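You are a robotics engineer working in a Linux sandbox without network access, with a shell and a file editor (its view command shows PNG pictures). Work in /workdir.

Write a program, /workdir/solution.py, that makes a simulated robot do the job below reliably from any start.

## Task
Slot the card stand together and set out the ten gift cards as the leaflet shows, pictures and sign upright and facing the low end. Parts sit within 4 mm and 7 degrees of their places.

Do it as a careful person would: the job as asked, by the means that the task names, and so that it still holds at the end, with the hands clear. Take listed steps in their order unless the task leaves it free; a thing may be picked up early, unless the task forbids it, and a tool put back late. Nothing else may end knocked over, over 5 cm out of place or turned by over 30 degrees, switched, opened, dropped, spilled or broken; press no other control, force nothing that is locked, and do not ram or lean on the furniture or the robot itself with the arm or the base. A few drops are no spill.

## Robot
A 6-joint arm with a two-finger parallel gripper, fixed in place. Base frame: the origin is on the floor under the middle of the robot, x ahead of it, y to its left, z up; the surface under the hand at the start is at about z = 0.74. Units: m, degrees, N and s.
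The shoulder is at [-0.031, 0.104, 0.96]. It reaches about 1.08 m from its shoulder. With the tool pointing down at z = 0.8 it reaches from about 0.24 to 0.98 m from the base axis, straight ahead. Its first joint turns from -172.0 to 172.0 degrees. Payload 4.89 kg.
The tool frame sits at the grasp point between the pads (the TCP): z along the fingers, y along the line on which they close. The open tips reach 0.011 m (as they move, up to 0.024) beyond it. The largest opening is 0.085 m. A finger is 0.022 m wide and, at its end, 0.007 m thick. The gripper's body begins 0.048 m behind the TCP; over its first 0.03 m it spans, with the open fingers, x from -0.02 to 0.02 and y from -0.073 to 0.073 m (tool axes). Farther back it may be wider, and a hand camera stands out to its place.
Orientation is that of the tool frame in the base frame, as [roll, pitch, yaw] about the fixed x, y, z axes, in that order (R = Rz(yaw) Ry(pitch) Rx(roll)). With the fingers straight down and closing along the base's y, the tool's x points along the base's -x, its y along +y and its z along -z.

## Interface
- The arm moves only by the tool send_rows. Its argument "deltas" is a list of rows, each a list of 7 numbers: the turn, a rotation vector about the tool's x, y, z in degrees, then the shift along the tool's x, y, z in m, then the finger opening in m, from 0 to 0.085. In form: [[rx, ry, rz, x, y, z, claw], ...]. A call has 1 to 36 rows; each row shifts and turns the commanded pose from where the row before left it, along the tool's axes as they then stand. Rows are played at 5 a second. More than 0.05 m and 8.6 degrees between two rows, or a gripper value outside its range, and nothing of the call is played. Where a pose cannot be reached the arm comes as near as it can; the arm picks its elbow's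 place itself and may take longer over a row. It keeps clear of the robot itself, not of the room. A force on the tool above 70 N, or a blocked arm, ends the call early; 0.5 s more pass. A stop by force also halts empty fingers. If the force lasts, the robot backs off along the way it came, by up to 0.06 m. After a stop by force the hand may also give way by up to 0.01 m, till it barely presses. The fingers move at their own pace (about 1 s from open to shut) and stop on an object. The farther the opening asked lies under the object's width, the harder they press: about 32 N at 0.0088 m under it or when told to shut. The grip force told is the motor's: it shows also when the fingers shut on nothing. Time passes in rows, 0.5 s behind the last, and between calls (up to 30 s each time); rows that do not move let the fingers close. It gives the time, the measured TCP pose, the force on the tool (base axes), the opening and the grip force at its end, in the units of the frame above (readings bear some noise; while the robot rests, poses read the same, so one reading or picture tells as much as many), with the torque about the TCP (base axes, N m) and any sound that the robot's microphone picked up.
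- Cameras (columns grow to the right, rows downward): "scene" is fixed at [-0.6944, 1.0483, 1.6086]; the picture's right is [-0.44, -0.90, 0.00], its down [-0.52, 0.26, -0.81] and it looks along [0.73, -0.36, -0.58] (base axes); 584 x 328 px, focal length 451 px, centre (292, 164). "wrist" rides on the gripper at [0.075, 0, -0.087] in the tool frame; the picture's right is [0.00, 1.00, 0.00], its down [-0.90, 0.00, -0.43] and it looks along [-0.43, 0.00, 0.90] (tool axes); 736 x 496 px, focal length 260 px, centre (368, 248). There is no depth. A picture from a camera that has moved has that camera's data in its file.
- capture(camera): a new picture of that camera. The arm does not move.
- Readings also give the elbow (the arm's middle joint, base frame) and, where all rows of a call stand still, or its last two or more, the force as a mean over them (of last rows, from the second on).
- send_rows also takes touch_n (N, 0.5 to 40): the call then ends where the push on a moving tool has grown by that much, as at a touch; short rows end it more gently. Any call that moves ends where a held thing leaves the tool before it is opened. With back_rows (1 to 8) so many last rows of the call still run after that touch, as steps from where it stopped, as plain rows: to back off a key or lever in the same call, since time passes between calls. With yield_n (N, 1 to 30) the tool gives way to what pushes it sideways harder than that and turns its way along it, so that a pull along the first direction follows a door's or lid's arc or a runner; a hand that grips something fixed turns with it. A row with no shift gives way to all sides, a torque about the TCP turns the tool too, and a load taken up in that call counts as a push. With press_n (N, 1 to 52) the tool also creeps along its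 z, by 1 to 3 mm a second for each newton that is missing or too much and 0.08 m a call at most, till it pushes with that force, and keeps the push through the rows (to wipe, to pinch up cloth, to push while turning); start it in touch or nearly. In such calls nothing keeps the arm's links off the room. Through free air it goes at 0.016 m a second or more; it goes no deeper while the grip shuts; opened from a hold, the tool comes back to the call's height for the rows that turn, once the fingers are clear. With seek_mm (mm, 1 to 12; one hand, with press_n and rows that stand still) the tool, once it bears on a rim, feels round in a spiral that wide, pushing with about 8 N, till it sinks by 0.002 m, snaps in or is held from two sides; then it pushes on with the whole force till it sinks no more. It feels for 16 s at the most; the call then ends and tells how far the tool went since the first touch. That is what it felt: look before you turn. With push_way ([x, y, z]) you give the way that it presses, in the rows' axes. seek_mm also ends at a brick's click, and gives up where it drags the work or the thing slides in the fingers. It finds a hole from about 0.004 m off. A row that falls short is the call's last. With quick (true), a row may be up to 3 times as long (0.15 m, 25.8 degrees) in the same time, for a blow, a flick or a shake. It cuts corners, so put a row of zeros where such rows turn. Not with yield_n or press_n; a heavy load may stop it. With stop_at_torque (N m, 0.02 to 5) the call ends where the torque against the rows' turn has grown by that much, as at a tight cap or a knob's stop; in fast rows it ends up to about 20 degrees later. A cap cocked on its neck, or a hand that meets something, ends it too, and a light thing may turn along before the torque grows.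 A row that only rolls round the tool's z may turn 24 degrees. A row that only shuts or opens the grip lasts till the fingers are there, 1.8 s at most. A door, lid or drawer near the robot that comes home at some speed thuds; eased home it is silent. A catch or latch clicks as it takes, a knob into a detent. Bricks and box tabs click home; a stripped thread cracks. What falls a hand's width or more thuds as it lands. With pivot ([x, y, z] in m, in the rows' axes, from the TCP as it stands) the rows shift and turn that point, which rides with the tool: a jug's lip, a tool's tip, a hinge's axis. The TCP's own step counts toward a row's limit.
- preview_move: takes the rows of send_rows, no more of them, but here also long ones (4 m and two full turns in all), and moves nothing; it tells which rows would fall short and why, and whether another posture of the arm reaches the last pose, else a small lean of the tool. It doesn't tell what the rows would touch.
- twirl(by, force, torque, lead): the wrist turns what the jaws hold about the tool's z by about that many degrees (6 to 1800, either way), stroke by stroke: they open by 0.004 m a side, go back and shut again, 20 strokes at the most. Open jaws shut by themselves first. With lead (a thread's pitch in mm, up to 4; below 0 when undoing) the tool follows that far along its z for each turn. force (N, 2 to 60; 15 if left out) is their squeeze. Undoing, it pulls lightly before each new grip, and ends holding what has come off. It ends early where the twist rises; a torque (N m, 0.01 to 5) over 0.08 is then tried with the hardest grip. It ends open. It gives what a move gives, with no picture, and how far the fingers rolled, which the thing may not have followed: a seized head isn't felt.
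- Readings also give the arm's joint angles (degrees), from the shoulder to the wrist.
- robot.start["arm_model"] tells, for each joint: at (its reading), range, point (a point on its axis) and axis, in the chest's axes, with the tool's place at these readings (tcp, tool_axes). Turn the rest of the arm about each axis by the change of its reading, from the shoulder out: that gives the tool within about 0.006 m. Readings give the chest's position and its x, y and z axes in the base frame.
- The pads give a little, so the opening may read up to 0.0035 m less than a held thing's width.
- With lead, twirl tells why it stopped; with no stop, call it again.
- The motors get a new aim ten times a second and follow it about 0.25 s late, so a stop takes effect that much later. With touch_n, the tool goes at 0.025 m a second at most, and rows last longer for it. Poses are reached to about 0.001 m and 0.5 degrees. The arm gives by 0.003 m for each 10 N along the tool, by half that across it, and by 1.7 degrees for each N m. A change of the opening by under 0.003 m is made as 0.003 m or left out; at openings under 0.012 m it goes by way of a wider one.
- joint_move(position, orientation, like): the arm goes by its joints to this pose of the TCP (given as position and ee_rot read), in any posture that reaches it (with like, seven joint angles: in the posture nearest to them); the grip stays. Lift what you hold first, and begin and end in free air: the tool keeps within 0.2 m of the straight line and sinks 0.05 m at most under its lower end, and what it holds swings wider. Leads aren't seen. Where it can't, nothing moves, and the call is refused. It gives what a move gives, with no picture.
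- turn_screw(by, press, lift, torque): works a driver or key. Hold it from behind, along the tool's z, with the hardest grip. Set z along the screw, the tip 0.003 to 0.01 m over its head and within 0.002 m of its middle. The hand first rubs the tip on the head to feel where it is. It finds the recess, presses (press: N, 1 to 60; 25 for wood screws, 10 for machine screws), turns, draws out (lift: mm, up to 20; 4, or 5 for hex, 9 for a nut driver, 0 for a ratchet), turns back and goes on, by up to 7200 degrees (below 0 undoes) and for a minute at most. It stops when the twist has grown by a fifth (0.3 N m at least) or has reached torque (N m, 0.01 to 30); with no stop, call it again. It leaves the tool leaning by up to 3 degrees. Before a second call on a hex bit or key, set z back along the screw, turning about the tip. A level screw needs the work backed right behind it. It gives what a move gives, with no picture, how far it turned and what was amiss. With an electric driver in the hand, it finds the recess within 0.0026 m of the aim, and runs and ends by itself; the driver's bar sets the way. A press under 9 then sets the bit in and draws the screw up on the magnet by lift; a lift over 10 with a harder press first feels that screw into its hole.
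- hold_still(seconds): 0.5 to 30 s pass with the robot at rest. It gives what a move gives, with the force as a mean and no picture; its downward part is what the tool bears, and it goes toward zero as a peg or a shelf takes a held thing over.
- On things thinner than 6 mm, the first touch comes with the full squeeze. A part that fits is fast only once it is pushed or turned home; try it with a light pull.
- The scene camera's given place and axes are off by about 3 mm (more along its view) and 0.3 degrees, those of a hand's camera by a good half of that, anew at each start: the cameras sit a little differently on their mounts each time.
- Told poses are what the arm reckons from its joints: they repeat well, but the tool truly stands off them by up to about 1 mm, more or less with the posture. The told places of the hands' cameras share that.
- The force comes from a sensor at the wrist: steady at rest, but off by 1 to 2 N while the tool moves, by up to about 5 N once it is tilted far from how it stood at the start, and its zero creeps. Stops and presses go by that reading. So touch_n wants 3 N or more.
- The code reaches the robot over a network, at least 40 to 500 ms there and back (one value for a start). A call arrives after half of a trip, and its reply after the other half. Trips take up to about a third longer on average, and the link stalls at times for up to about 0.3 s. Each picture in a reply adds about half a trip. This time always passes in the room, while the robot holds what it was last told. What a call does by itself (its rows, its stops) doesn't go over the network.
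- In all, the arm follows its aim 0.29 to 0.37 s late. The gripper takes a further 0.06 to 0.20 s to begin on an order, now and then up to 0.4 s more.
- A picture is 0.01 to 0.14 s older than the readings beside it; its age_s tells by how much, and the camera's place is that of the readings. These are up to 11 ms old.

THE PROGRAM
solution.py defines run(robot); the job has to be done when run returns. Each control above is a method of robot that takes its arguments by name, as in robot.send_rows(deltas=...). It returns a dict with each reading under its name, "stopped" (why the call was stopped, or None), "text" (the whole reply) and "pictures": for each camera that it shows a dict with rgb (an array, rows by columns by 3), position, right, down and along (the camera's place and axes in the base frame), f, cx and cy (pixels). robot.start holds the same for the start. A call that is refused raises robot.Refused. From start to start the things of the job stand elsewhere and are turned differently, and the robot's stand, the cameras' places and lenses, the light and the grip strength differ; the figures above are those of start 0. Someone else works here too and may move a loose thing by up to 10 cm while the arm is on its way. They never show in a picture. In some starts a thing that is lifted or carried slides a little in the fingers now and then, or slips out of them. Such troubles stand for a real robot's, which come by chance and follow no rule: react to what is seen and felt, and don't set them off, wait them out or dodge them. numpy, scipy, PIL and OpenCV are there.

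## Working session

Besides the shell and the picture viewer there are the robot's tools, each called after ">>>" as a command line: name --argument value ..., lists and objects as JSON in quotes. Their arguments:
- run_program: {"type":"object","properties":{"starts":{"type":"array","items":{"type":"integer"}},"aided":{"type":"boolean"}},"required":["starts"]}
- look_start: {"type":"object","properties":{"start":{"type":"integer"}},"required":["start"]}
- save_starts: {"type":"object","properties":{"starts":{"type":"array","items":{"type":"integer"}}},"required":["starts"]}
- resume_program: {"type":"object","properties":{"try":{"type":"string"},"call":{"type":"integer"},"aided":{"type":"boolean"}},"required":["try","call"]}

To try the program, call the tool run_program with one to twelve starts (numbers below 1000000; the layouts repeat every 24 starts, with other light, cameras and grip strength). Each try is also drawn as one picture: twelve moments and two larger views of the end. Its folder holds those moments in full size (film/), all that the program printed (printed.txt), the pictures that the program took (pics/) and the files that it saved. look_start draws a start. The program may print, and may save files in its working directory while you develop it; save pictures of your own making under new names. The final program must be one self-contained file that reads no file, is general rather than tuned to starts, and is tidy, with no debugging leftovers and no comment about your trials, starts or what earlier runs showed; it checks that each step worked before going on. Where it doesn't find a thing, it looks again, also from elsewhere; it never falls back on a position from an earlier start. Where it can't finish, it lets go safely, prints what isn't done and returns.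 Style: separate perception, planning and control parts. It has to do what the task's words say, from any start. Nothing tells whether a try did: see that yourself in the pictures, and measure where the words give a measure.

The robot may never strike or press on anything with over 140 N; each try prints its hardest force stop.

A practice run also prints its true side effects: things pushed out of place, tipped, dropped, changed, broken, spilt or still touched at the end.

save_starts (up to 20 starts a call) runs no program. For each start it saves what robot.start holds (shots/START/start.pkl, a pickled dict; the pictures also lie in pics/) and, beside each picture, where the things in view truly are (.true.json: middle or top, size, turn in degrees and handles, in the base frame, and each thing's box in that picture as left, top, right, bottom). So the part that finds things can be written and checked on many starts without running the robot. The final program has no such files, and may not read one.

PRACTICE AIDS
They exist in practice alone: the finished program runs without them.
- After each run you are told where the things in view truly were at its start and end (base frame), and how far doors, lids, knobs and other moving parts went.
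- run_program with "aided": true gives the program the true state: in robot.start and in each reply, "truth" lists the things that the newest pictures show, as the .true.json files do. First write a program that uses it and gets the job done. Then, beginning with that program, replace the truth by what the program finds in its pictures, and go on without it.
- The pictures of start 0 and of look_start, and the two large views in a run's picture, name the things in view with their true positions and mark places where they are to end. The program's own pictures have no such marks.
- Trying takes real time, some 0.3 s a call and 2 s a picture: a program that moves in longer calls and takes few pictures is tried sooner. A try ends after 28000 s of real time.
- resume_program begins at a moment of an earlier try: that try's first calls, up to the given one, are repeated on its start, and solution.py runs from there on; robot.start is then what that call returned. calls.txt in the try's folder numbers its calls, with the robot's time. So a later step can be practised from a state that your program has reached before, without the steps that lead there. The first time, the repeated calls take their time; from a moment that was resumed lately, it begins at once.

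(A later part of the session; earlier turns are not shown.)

```bash
cd /workdir && cat dev/batch.sh dev/sim.py dev/why.py dev/simlog.py dev/simview.py dev/sec.sh dev/rec.sh
```

```text
#!/bin/bash
# batch.sh OUT "Kind a b" ... : runs on a frozen copy of src
out=$1; shift; rm -rf /tmp/src_$out; cp -r /workdir/src /tmp/src_$out; export SRC=/tmp/src_$out
for j in "$@"; do set -- $j; for ((i=$2;i<$3;i+=4)); do echo $1 $i $((i+4<$3?i+4:$3)); done; done | xargs -P2 -L1 python3 /workdir/dev/sim.py > /tmp/sim/$out.raw 2>&1
sort -k1,1 -k2,2n /tmp/sim/$out.raw > /tmp/sim/$out.txt
awk '{n[$1]++; if($3=="FAIL")f[$1]++} END{for(k in n) print k,f[k]+0,"failed of",n[k]}' /tmp/sim/$out.txt
"""my own rough physics model of the kit, with a stand-in robot; perception is replaced by truth + noise"""
import sys,os; os.environ['OMP_NUM_THREADS']=os.environ['OPENBLAS_NUM_THREADS']='1'; sys.path.insert(0,'/workdir/dev')
import mujoco,pickle,json,time,types,glob
LOG=[]
def note(*a): LOG.append(' '.join(str(x) for x in a))
note_truth=note_found=checkpoint=lambda *a:None
ncall=lambda:0
import numpy as np
np.set_printoptions(precision=1,suppress=True,linewidth=200)
for f in sorted(glob.glob(os.environ.get('SRC','/workdir/src')+'/m*.py')): exec(compile(open(f).read(),f,'exec'))
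_print=print
def print(*a): note('PRINT',*a)
NAMES='blue green white red orange teal black purple pink yellow'.split()
def truekit(s):
    for t in json.load(open(f'/workdir/shots/{s}/pics/000_scene.true.json'))['things']:
        if t['name']=='blue gift card': return shift(t['centre'][0]*1000,t['centre'][1]*1000,767)@turn(Z,t['yaw'])@shift(235.5,181.2,0)
def quat(p): return Rotation.from_matrix(p[:3,:3]).as_quat(scalar_first=True)
def S(v): return ' '.join('%.6f'%x for x in v)
def G(b,pose=np.eye(4),extra=''):
    b=np.array(b,float); return f'<geom type="box" pos="{S(apply(pose,b.mean(0))/1000)}" quat="{S(quat(pose))}" size="{S((b[1]-b[0])/2000)}" {extra}/>'
def slotted(x,y,z,floor,slots,extra=''):
    "a bar along x with slots (x, length, width, mouth) on its middle line"
    ym=sum(y)/2; w=max(s[3] for s in slots); out=[box(x,y,(z[0],floor)),box(x,(y[0],ym-w/2),(floor,z[1])),box(x,(ym+w/2,y[1]),(floor,z[1]))]; ch=[]
    ends=[x[0]]+[e for s in sorted(slots) for e in (s[0]-s[1]/2,s[0]+s[1]/2)]+[x[1]]
    out+=[box((a,b),(ym-w/2,ym+w/2),(floor,z[1])) for a,b in zip(ends[::2],ends[1::2])]
    for c,l,n,m in slots:
        for sg in (-1,1):
            if m<w: out.append(box((c-l/2,c+l/2),(ym+sg*m/2,ym+sg*w/2),(floor,z[1])))
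            if n<m:
                out.append(box((c-l/2,c+l/2),(ym+sg*n/2,ym+sg*(m/2+2)),(floor,z[1]-2.5)))
                d=(m-n)/2; ch.append((box((-l/2,l/2),(0,sg*2),(0,np.hypot(d,2.5))),shift(c,ym+sg*n/2,z[1]-2.5)@turn(X,-sg*np.degrees(np.arctan2(d,2.5)))))
    return [(b,np.eye(4)) for b in out]+ch
def placed(pose,l): return [(b,pose@p) for b,p in l]
def plain(l): return [(b,np.eye(4)) for b in l]
def statics(leaf):
    g=plain([box((-900,440),(-248,500),(-60,-27)),box((-399,399),(-218,100),(-27,-12)),box((-135,-125.3),(-20,20),(-12,-2)),box((125.3,135),(-20,20),(-12,-2)),box((-20,20),(-96,-86.3),(-12,-2)),box((-20,20),(86.3,96),(-12,-2)),box((-2000,2000),(-2000,2000),(-800,-767)),box((-96.4,96.4),(-62,86),(-12,0))])
    g+=slotted((-125,125),(-86,-62),(-12,0),-9,[(0,161.3,7.2,7.2)])
    for sg in (-1,1):
        g+=placed(shift(sg*100,0,0)@turn(Z,90),slotted((-62,86),(-4,4),(-12,0),-9,[(11,91.3,7.2,7.2)]))+plain([box((sg*104,sg*125),(-62,86),(-12,0))])
        g+=slotted((sg*88-54,sg*88+54),(-177,-152),(-12,0),-9,[(sg*88,91.3,7.2,7.2)])
    for y in range(-183,66,62): g+=slotted((-378,-193),(y-10,y+10),(-12,0),-9,[(x,66,2.7,5.5) for x in (-335,-235)])
    g+=placed(shift(370,-121.7,0)@turn(Z,90),slotted((-88.3,89.7),(-12,12),(-12,0),-9,[(0,161.3,7.2,7.2)]))
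    for y in (11,72): g+=slotted((356,381),(y-12.5,y+12.5),(-12,4),-9,[(368.6,8.8,8.8,8.8)])
    return g+[(box((-212,212),(0,6),(0,300)),leaf)]
def part_geoms(p):
    if isinstance(p,Rail):
        n,so=RAIL_HOLES[p.name]
        g=slotted((-143,143),(-12,12),(-16,0),-13,[(x,66,3.1,5.5) for x in slot_places(n)]+[(x,8.8,8.8,8.8) for x in (-127,127) if so])
        return g+plain([box(x,(-12,12),(-20,-16)) for x in ((-143,-103.5),(-96.5,96.5),(103.5,143))])
    if isinstance(p,Topper):
        return plain([TOPPER.boxes[0]])+[(box((-9,9),(-3,3),(-7,7)),shift(sg*11.5,0,79)@turn(Y,-sg*55)) for sg in (-1,1)]+[(box((-7,7),(-3,3),(-8.5,8.5)),shift(sg*10,0,62)) for sg in (-1,1)]
    return plain(p.shape.boxes)
ARC=np.polyfit(np.linspace(0,.0425,20),[(tip_reach(2000*q)-tip_reach(0))/1000 for q in np.linspace(0,.0425,20)],2)[::-1]
def model(parts,leaf,mu):
    t=tip_reach(0); x=f'''<mujoco><option timestep="0.00125" cone="elliptic" impratio="5" integrator="implicitfast" iterations="30" tolerance="1e-7"/>
<default><geom solref="0.004 1" solimp="0.97 0.998 0.0003" friction="{mu} 0.005 0.0001" density="650" contype="1" conaffinity="3"/></default><worldbody>'''
    x+=''.join(G(b,p) for b,p in statics(leaf))
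    for i,p in enumerate(parts): x+=f'<body name="p{i}" pos="{i*.4-4} 1.5 -0.7"><freejoint/>'+''.join(G(b,q) for b,q in part_geoms(p))+'</body>'
    H='contype="2" conaffinity="0" mass="0"'; x+='<body name="aim" mocap="true"/><body name="hand" gravcomp="1"><freejoint/><inertial pos="0 0 0" mass="1" diaginertia=".01 .01 .01"/>'
    x+=''.join(G(b,extra=H) for b in (box((-20,20),(-24,24),(-70,-48)),box((-38,38),(-42,42),(-240,-66)),box((38,100),(-22,22),(-125,-75))))
    for k,a in enumerate((0,180)):
        x+=f'<body gravcomp="1" quat="{S(quat(turn(Z,a)))}"><inertial pos="0 0 0" mass=".05" diaginertia="1e-4 1e-4 1e-4"/><joint name="y{k}" type="slide" axis="0 1 0" range="0 .0425" armature=".5" damping="60" solreflimit=".004 1"/><joint name="z{k}" type="slide" axis="0 0 1" armature=".2"/>'
        x+=G(box((-11,11),(0,3),(t-38,t)),extra=H+' priority="1" friction="0.9 0.005 0.0001" condim="4"')
        x+=''.join(G(so.boxes[j],so.pose,H) for so in gripper_solids(np.eye(4),0)[:3] for j in range(len(so.boxes)) if not (j==0 and len(so.boxes)>1))+G(box((-11,11),(3,7.5),(t-38,t)),extra=H)+'</body>'
    E='solref=".004 1" solimp=".99 .999 .001"'
    x+='</body></worldbody><equality><weld body1="aim" body2="hand" solref="-5000 -100" solimp=".5 .5 .001" torquescale="1"/>'+f'<joint joint1="y0" joint2="y1" {E}/>'+''.join(f'<joint joint1="z{k}" joint2="y{k}" polycoef="0 {ARC[1]} {ARC[2]} 0 0" {E}/>' for k in (0,1))
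    return mujoco.MjModel.from_xml_string(x+'</equality><actuator><position joint="y0" kp="40000" forcerange="-60 60"/></actuator></mujoco>')
class Robot:
    class Refused(Exception): pass
    def __init__(s,start,kit,parts,rng):
        s.kit,s.rng,s.parts,s.kin=kit,rng,parts,Kinematics(start)
        a=rng.uniform(-12,12); s.leaf=shift(rng.uniform(-90,90),rng.uniform(126,150)+212*abs(np.sin(np.radians(a))),-27)@turn(Z,a)@turn(X,-35)
        s.m=model(parts,s.leaf,rng.uniform(.35,.6)); s.d=mujoco.MjData(s.m); s.h=s.m.body('hand').id; s.hq=7*len(parts); s.claw=85.; s.slip=None; s.off=0; s.t=0; s.calls=0; s.film=[]; s.hard=0
        s.geoms=[np.flatnonzero(s.m.geom_bodyid==i+1) for i in range(len(parts))]
        s.hand(kit@shift(0,-100,300)@turn(Z,-90)@FINGERS_DOWN)
    def hand(s,pose,claw=85.):
        s.aim=pose; p=inverse(s.kit)@pose; s.d.qpos[s.hq:s.hq+7]=np.r_[p[:3,3]/1000,quat(p)]; s.d.mocap_pos[0]=p[:3,3]/1000; s.d.mocap_quat[0]=quat(p); s.claw=claw
        s.d.qpos[s.hq+7:]=[claw/2000,(tip_reach(claw)-tip_reach(0))/1000]*2; s.d.ctrl[0]=claw/2000; s.d.qvel[6*len(s.parts):]=0
    def put(s,part,pose):
        i=s.parts.index(part); p=inverse(s.kit)@pose; s.d.qpos[7*i:7*i+7]=np.r_[p[:3,3]/1000,quat(p)]; s.d.qvel[6*i:6*i+6]=0
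    def at(s,k): q=s.d.qpos[k:k+7]; return s.kit@pose_of(Rotation.from_quat(q[3:],scalar_first=True).as_matrix(),q[:3]*1000)
    def true(s,part): return s.at(7*s.parts.index(part))
    def force(s): return s.kit[:3,:3]@(s.d.qpos[s.hq:s.hq+3]-s.d.mocap_pos[0])*s.K
    K=10000.
    def quiet(s):
        "nothing moves and the hand touches nothing"
        g=s.m.geom_bodyid[s.d.contact.geom]
        return np.abs(s.d.qvel[:6*len(s.parts)].reshape(-1,6)*(1,1,1,.03,.03,.03)).max()<.004 and not (g>=s.h).any()
    def tick(s,dt,claw):
        s.t+=dt; s.claw+=np.clip(claw-s.claw,-85*dt,85*dt); s.d.ctrl[0]=(s.claw-(2 if s.claw<=0 else 0))/2000
        p=inverse(s.kit)@s.aim; s.d.mocap_pos[0]=p[:3,3]/1000; s.d.mocap_quat[0]=quat(p)
        if s.slip and s.t>s.slip[0]:
            i=s.parts.index(s.slip[1]); s.m.geom_conaffinity[s.geoms[i]]=1; s.m.body_conaffinity[i+1]=1; s.d.qvel[6*i+3:6*i+6]+=s.rng.normal(size=3)*.3; s.off=(s.t+.4,i); s.slip=None; s.left=s.t+.25
            note('   SLIP at',apply(inverse(s.kit),s.true(s.parts[i])[:3,3]))
        if s.off and s.t>s.off[0] and s.apart(s.off[1]): s.m.geom_conaffinity[s.geoms[s.off[1]]]=3; s.m.body_conaffinity[s.off[1]+1]=3; s.off=0
        if s.calm>3 and not s.off:
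            keep=s.d.qpos[s.hq:].copy(); s.hand(s.aim,s.claw); mujoco.mj_kinematics(s.m,s.d); mujoco.mj_collision(s.m,s.d)
            if s.quiet(): return
            s.d.qpos[s.hq:]=keep; s.calm=0
        mujoco.mj_step(s.m,s.d,int(round(dt/s.m.opt.timestep))); s.calm=s.calm+1 if s.quiet() else 0
    def apart(s,i): return Blocks([Solid(s.true(s.parts[i]),s.parts[i].shape.boxes,())]).gaps(hand_blocks(round(max(0,s.claw))),s.at(s.hq)).min()>1
    calm=0; left=None
    def wait(s,t):
        s.calm=0
        for _ in range(int(t/.02)): s.tick(.02,s.claw)
    def send_rows(s,deltas,touch_n=None,press_n=None):
        s.calls+=1; f0=s.force(); stopped=None
        if s.slip and s.slip[0] is None: s.slip=None
        for n,r in enumerate(deltas):
            step=np.r_[np.array(r[3:6])*1000,r[:3]]; a=s.aim; L=np.linalg.norm(step[:3])
            if L>50.01 or np.linalg.norm(step[3:])>8.6: raise s.Refused('long row %s'%step)
            T=max(.2,L/25) if touch_n else .2
            if len(deltas)==1: T=max(T,abs(r[6]*1000-s.claw)/85+.15)
            if n%4==0 and step.any():
                q=s.kin.posture(a@twist(step))
                if q is None or q[0][2]<2 or abs(q[0][5])>175: note('   UNREACHABLE row',None if q is None else q[0])
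            N=int(np.ceil(T/(.01 if L>10 and not touch_n else .02))); dt=T/N
            for i in range(N):
                if press_n: a=a@shift(z=np.clip(2*(press_n+s.force()@a[:3,2]),-16,16)*dt)
                s.aim=a@twist(step*(i+1)/N); s.tick(dt,r[6]*1000); f=s.force(); s.hard=max(s.hard,np.linalg.norm(f))
                if s.left and s.t>s.left: stopped='the held thing left the tool'; s.left=None
                elif touch_n and L>0 and -(f-f0)@(a[:3,:3]@step[:3])/L>touch_n: stopped='touch'
                elif np.linalg.norm(f)>70 and L>0 and f@(a[:3,:3]@step[:3])<0 and i>2: stopped='force'
                if stopped: break
            if stopped: break
        if stopped: s.aim=s.at(s.hq)
        for _ in range(40 if s.slip or s.off or s.left else 6): s.tick(.02,r[6]*1000)
        if s.left and s.t>s.left: stopped='the held thing left the tool'; s.left=None
        s.film.append((len(LOG),s.d.qpos.copy()))
        return s.reply(stopped)
    def reply(s,stopped=None):
        p=s.at(s.hq); return dict(position=p[:3,3]/1000,ee_rot=Rotation.from_matrix(p[:3,:3]).as_euler('xyz',degrees=True),wrist_force=s.force(),grip_width=max(0,2*s.d.qpos[s.hq+7]),stopped=stopped)
RGB=dict(blue=(60,110,200),green=(70,150,70),white=(240,240,240),red=(200,40,40),orange=(230,130,40),teal=(20,140,140),black=(40,40,40),purple=(130,70,180),pink=(240,150,190),yellow=(235,210,60),side=(130,80,45),rail=(235,200,130),butterfly=(255,110,220),sign=(150,220,255))
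def draw(r,qpos,centre,az=-70,el=35,span=420,size=(330,260),ghost=None):
    m=r.m; d=mujoco.MjData(m); d.qpos[:]=qpos; mujoco.mj_kinematics(m,d)
    fw=-np.array([np.cos(np.radians(az))*np.cos(np.radians(el)),np.sin(np.radians(az))*np.cos(np.radians(el)),np.sin(np.radians(el))]); rt=np.cross(fw,Z); rt/=np.linalg.norm(rt); dn=np.cross(fw,rt); k=span/size[0]
    u,v=np.meshgrid((np.arange(size[0])-size[0]/2)*k,(np.arange(size[1])-size[1]/2)*k); O=centre+u[...,None]*rt+v[...,None]*dn-fw*2000
    D=np.full(u.shape,np.inf); im=np.zeros((*u.shape,3))
        R,c,h=d.geom_xmat[g].reshape(3,3),d.geom_xpos[g]*1000,m.geom_size[g]*1000; b=m.geom_bodyid[g]
        col=(200,175,130) if b==0 else (70,70,80) if b>len(r.parts) else next(RGB[w] for w in r.parts[b-1].name.split() if w in RGB)
        if b==0 and h.max()>200: col=(80,120,105) if abs(h[0]-399)<1 else (205,205,200) if h.max()<1500 else (90,70,50)
        q=(corners_of([np.array([-h,h])])[0]@R.T+c-centre)@np.array([rt,dn]).T/k+np.array(size)/2; lo,hi=np.clip(q.min(0),0,9999).astype(int),np.clip(q.max(0)+2,0,9999).astype(int); w=np.s_[lo[1]:hi[1],lo[0]:hi[0]]
        o=(O[w]-c)@R; ray=fw@R+1e-9; a1,a2=(-h-o)/ray,(h-o)/ray; near=np.minimum(a1,a2); t=near.max(-1); hit=(t<np.maximum(a1,a2).min(-1))&(t<D[w])
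        sh=.55+.45*np.abs(R.T@np.array([.3,-.45,.84])); D[w][hit]=t[hit]; im[w][hit]=np.array(col)[::-1]*sh[near.argmax(-1)[hit],None]
    e=np.abs(cv2.Laplacian(np.minimum(D,5000),-1))>3; im[e]*=.6
    return im.astype(np.uint8)
def montage(ims,cols=4,name='a'):
    ims=ims+[ims[0]*0]*(-len(ims)%cols); cv2.imwrite(f'/workdir/view/{name}.png',np.vstack([np.hstack(ims[i:i+cols]) for i in range(0,len(ims),cols)]))

class Virtual(Builder):
    def __init__(s,start,rng):
        d=pickle.load(open(f'/workdir/shots/{start}/start.pkl','rb')); s.kit=truekit(start); s.board=Part('base',BOARD,s.kit); s.board.done=True; s.list_parts(); s.held=s.grip=None; s.rng=rng
        s.r=r=Robot(d,s.kit,s.parts,rng); r.start={**d,**r.reply()}; r.start['ee_rot']=d['ee_rot']; s.arm=Arm(r); s.arm.take_readings(r.reply()); s.arm.aim=s.arm.pose.copy(); s.arm.look=s.arm.look_from_afar=lambda:None
        for p in s.parts:
            if isinstance(p,Card): p.pose=s.kit@CARD_HOLDERS[NAMES.index(p.name.split()[0])]@turn(X,-3)
            if isinstance(p,Rail): p.pose=s.kit@shift({'s':200,'t':255,'f':311}[p.name[0]],-60,8)@turn(Z,90)
            if p.printed: p.face=1
            r.put(p,raised(p.pose,.05))
    def noisy(s,part,k=1.): return s.r.true(part)@shift(*part.shape.middle)@twist(s.rng.normal(size=6)*(.3,.3,.3,.3,.3,.3)*k)@shift(*-part.shape.middle)
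    def nearest(s,part,pose,true):
        flips=part.shape.flips() if part.printed else [turn(Z,a) for a in part.turns]
        return min((true@f for f in flips),key=lambda q:np.linalg.norm(difference(pose,q)[3:]))
    def recognise(s,part,view,pose):
        q=s.nearest(part,pose,s.noisy(part,.5)); e=difference(pose,q)
        if np.linalg.norm(e[:3])>5 or np.linalg.norm(e[3:])>13: s.lose(part,pose); raise Setback('it is not where it should be')
        part.pose=q
    def audit(s,views,found=None):
        for p in s.parts:
            if p.pose is not None and p is not found:
                q=s.nearest(p,p.pose,s.r.true(p)); e=np.linalg.norm(apply(q,p.shape.skin)-apply(p.pose,p.shape.skin),axis=1).mean()
                if e>7: print(f'{p.name}: it is no longer where it was'); s.lose(p,p.pose)
    def search(s,part):
        s.arm.claw=85.; s.look_from(next(s.room().viewpoints(part.last_seen),raised(s.arm.aim,60))); s.r.wait(1.5)
        q=s.noisy(part,1.3); mid=s.place_of(q,part.shape.middle)
        note('   FOUND',part.name,mid,'normal slant %.0f up slant %.0f'%(slant(q[:3,1]),slant(q[:3,2]))); s.falls.append((part.name,inverse(s.kit)@q))
        if mid[2]<-100: raise Setback('it was not found')
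        part.oriented=not part.printed or q[2,1]<.5
        part.pose=q if part.oriented else q@part.shape.flips()[2*int(s.rng.integers(2))]
        s.audit([],part)
    def check_seat(s,part):
        if isinstance(part,Rail): s.grip=inverse(s.arm.pose)@s.nearest(part,s.arm.pose@s.grip,s.noisy(part,.3))
        part.pose=s.arm.pose@s.grip; b=part.bearers[0]
        if b is not s.board: b.pose=s.nearest(b,b.pose,s.noisy(b,.2))
    def seat_now(s,p):
        seat=p.seat()@(shift(-SLACK+.1,-SLACK+.1) if isinstance(p,Side) else np.eye(4)); p.pose=seat; s.r.calm=0
        if isinstance(p,(Card,Topper)): seat=s.nearest(p.bearers[0],p.bearers[0].pose,s.r.true(p.bearers[0]))@p.place
        s.r.put(p,raised(seat,.05))
    def move(s,part,pick,stopover):
        if not s.unblocking_now and part is not s.victim and part.tries<=1 and part.name not in dict(s.falls) and s.undisturbed(part):
            note('   (skipped)'); s.r.hand(hand_pose(s.kit,0,-100,330),s.arm.claw); s.arm.take_readings(s.r.reply()); s.arm.aim=s.r.aim.copy(); s.seat_now(part); s.r.wait(.2); return
        Builder.move(s,part,pick,stopover)
    unblocking_now=False
    def unblock(s,*a):
        s.unblocking_now=True
        try: Builder.unblock(s,*a)
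        finally: s.unblocking_now=False
    def undisturbed(s,part):
        lost=[Solid(s.r.true(p),p.shape.boxes,()) for p in s.parts if p.name in dict(s.falls) and not p.done]
        return (not lost or Blocks(lost).gaps(part.shape.blocks,[s.r.true(part),part.seat()]).min()>4) and np.linalg.norm(difference(s.r.true(part),part.pose)[:3])<4
    def close_on(s,part,*a,**k):
        Builder.close_on(s,part,*a,**k)
        if part is s.victim and s.when: s.r.slip=(s.r.t+s.when,part); s.when=None
        e=difference(s.arm.pose@s.grip,s.nearest(part,s.arm.pose@s.grip,s.r.true(part))); note('      grip error',e)
    def let_go(s,part):
        s.r.slip=None; Builder.let_go(s,part); s.r.wait(.6)
    def wrong(s):
        out=[]
        for p in s.parts:
            ref=s.kit@p.place if p.bearers[0] is s.board else min((s.r.true(p.bearers[0])@turn(Z,a) for a in (0,180)),key=lambda q:abs(wrap(heading(q)-heading(s.kit))))@p.place
            e=min((difference(ref,s.r.true(p)@turn(Z,a)) for a in p.turns),key=lambda e:np.linalg.norm(e[3:]))
            if np.linalg.norm(e[:3])>4 or np.linalg.norm(e[3:])>9: out.append(p.name)
        return out
exec(os.environ.get('SET',''))
KINDS=dict(Side=(0,2),Rail=(2,5),Card=(5,15),Topper=(15,17),Sign=(17,18))
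def trial(kind,seed):
    LOG.clear(); rng=np.random.default_rng(seed); b=Virtual(int(rng.integers(24)),rng); k=int(rng.integers(*KINDS[kind])); b.falls=[]; b.victim=b.parts[k]; b.when=rng.uniform(.7,4.8)
    for p in b.parts[:k]: b.seat_now(p); p.done=True
    b.r.wait(.4); t0=time.time()
    try: b.finish() if hasattr(b,'finish') else b.build()
    except Setback as e: note('STOP',e)
    except Exception as e:
        import traceback; note('CRASH',traceback.format_exc()[-600:])
    b.log=list(LOG); b.time=time.time()-t0
    return b
def summary(b):
    steps=[l.split(' call')[0].split()[-1] for l in b.log if l.startswith('== ') and (l[3:].startswith(tuple(dict(b.falls)) or ('?',)) or 'unblock' in l)]
    short=''.join(dict(search='s',move='m',retrieve='R',lay_down='L',drag='D').get(x,x[0].upper()) for x in steps); w=b.wrong()
    f=b.falls and (apply(b.falls[0][1],b.victim.shape.middle).round().astype(int).tolist(),round(slant(b.falls[0][1][:3,1])),round(slant(b.falls[0][1][:3,2])))
    flags=[k for k in ('UNREACHABLE','CRASH','STOP','no longer','NO PLAN') if any(k in l for l in b.log)]
    return f"{'FAIL' if w else 'ok  '} {b.victim.name[:10]:10s} {f} {short} {' '.join(flags)} {[x[:9] for x in w[:3]] or ''} {b.r.hard:.0f}N {b.time:.0f}s"
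if __name__=='__main__':
    kind=sys.argv[1]
    for seed in range(*map(int,sys.argv[2:])):
        b=trial(kind,seed); _print(kind,seed,summary(b),flush=True)
        pickle.dump((b.log,b.r.film,b.r.d.qpos.copy(),b.falls),open(f'/tmp/sim/{kind}{seed}.pkl','wb'))
"""why.py Card18: state at the first NO PLAN"""
import sys; sys.path.insert(0,'/workdir/dev')
import sim; from sim import *
from builtins import print
k,seed=re.match(r'([A-Za-z]+)(\d+)',sys.argv[1]).groups()
orig=Builder.recovery
def rec(b,p,due):
    t0=time.time(); r=orig(b,p,due); print(p.name,r and r.func.__name__,'%.0fs'%(time.time()-t0),[l for l in LOG if 'blockers' in l][-1:])
    if r: return r
    near=[o for o in b.others(p,b.board) if not isinstance(o,Side)]
    for room,name in ((b.room(p),'all'),(b.room(p,*near),'bare')):
        if p.stands:
            picks=edge_picks(p.shape); c=collections.Counter()
            for q in picks:
                t=p.pose@q.tool
                if -t[2,2]<np.cos(np.radians(STEEPEST)): continue
                why='fits' if not room.fits(t,q.opening,.3)[0] else 'leads' if not room.leads_to(t,q.opening,.3) else 'reach' if not room.works_at(t) else 'swing' if not plan_swing(room,p,q._replace(start=p.pose,tool=t)) else 'OK'
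                c[why]+=1
            print(name,dict(c))
        c=collections.Counter()
        for g in p.pinches():
            t=p.pose@g.tool
            if -t[2,2]<.25: continue
            c['fits' if not room.fits(t,g.width,.2)[0] else 'leads' if not room.leads_to(t,g.width+2*p.gaps[-1],.3) else 'reach' if not room.works_at(t) else 'out' if room.way_out(p.shape,p.pose,g) is None else 'rest' if plan_rest(room,p,g,b.free_holders(p)) is None else 'OK']+=1
        print(name,'pinches',dict(c))
    sys.exit()
Builder.recovery=rec
print(summary(trial(k,int(seed))))
import pickle,sys,re
log,film,_,_=pickle.load(open(f'/tmp/sim/{sys.argv[1]}.pkl','rb')); seen=set(); out=[]
for i,l in enumerate(log):
    if 'NO PLAN' in l and l in seen or 'skipped' in l or (i+1<len(log) and 'skipped' in log[i+1]) or len(sys.argv)>3 and re.search(sys.argv[3],l): continue
    seen.add(l); out.append(f"{sum(n<=i for n,_ in film):3d} "+l.replace(' call 0','')[:600 if 'CRASH' in l else 140])
print('\n'.join(out[:int(sys.argv[2]) if len(sys.argv)>2 else 40]))
"""simview.py Card3 Rail7:12 ... : end (or frame) pictures; Card3/a-b: a film"""
import sys; sys.path.insert(0,'/workdir/dev')
from sim import *
ims=[]; opt=dict(a.split('=') for a in sys.argv[1:] if '=' in a)
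for a in [a for a in sys.argv[1:] if '=' not in a]:
    k,seed,fr=re.match(r'([A-Za-z]+)(\d+)(?::(.*))?',a).groups(); log,film,q,falls=pickle.load(open(f'/tmp/sim/{k}{seed}.pkl','rb'))
    rng=np.random.default_rng(int(seed)); b=Virtual(int(rng.integers(24)),rng); i=int(rng.integers(*KINDS[k]))
    first=next((j for j,(n,_) in enumerate(film) if any('FOUND' in l for l in log[:n+1])),-1)
    idx=[first] if not fr else range(*map(int,fr.split('-'))) if '-' in fr[1:] else [int(fr)]
    for j in idx:
        qq=film[j][1]; c=qq[7*i:7*i+3]*1000; c=apply(pose_of(Rotation.from_quat(qq[7*i+3:7*i+7],scalar_first=True).as_matrix(),c),b.parts[i].shape.middle)
        for az in opt.get('az','-120').split(','):
            im=draw(b.r,qq,c,float(az),float(opt.get('el',35)),float(opt.get('span',400))); cv2.putText(im,f'{k}{seed}:{j}',(3,14),0,.5,(0,0,255),1); ims.append(im)
montage(ims)
#!/bin/bash
# sec.sh RUN.START "name" : the notes of that part
r=${1%.*}; s=${1#*.}; f=/workdir/runs/$(printf %03d $r)_start$s/notes.txt
awk -v n="== $2" '/^== /{f=(index($0,n)==1)} f' $f | grep -v "${3:-fit#}" | cut -c1-165
#!/bin/bash
# rec.sh RUN.START : the recovery notes
r=${1%.*}; s=${1#*.}; f=/workdir/runs/$(printf %03d $r)_start$s/notes.txt
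grep -E "^PRINT|FOUND|NO PLAN|INJECTED|== .* (retrieve|lay_down|nudge|drag|push)|orient|lifted|lowered|stand " $f | awk '!(/NO PLAN/ && seen[$0]++)' | cut -c1-${2:-170}
```

```bash
cd /workdir && ./build.sh src/m6_job.py dev/hooks.py && mkdir -p /tmp/sim && (nohup dev/batch.sh b8 "Card 40 200" "Topper 0 60" > /tmp/sim/b8.out 2>&1 &) ; sleep 2; echo started
```

```text
started
```

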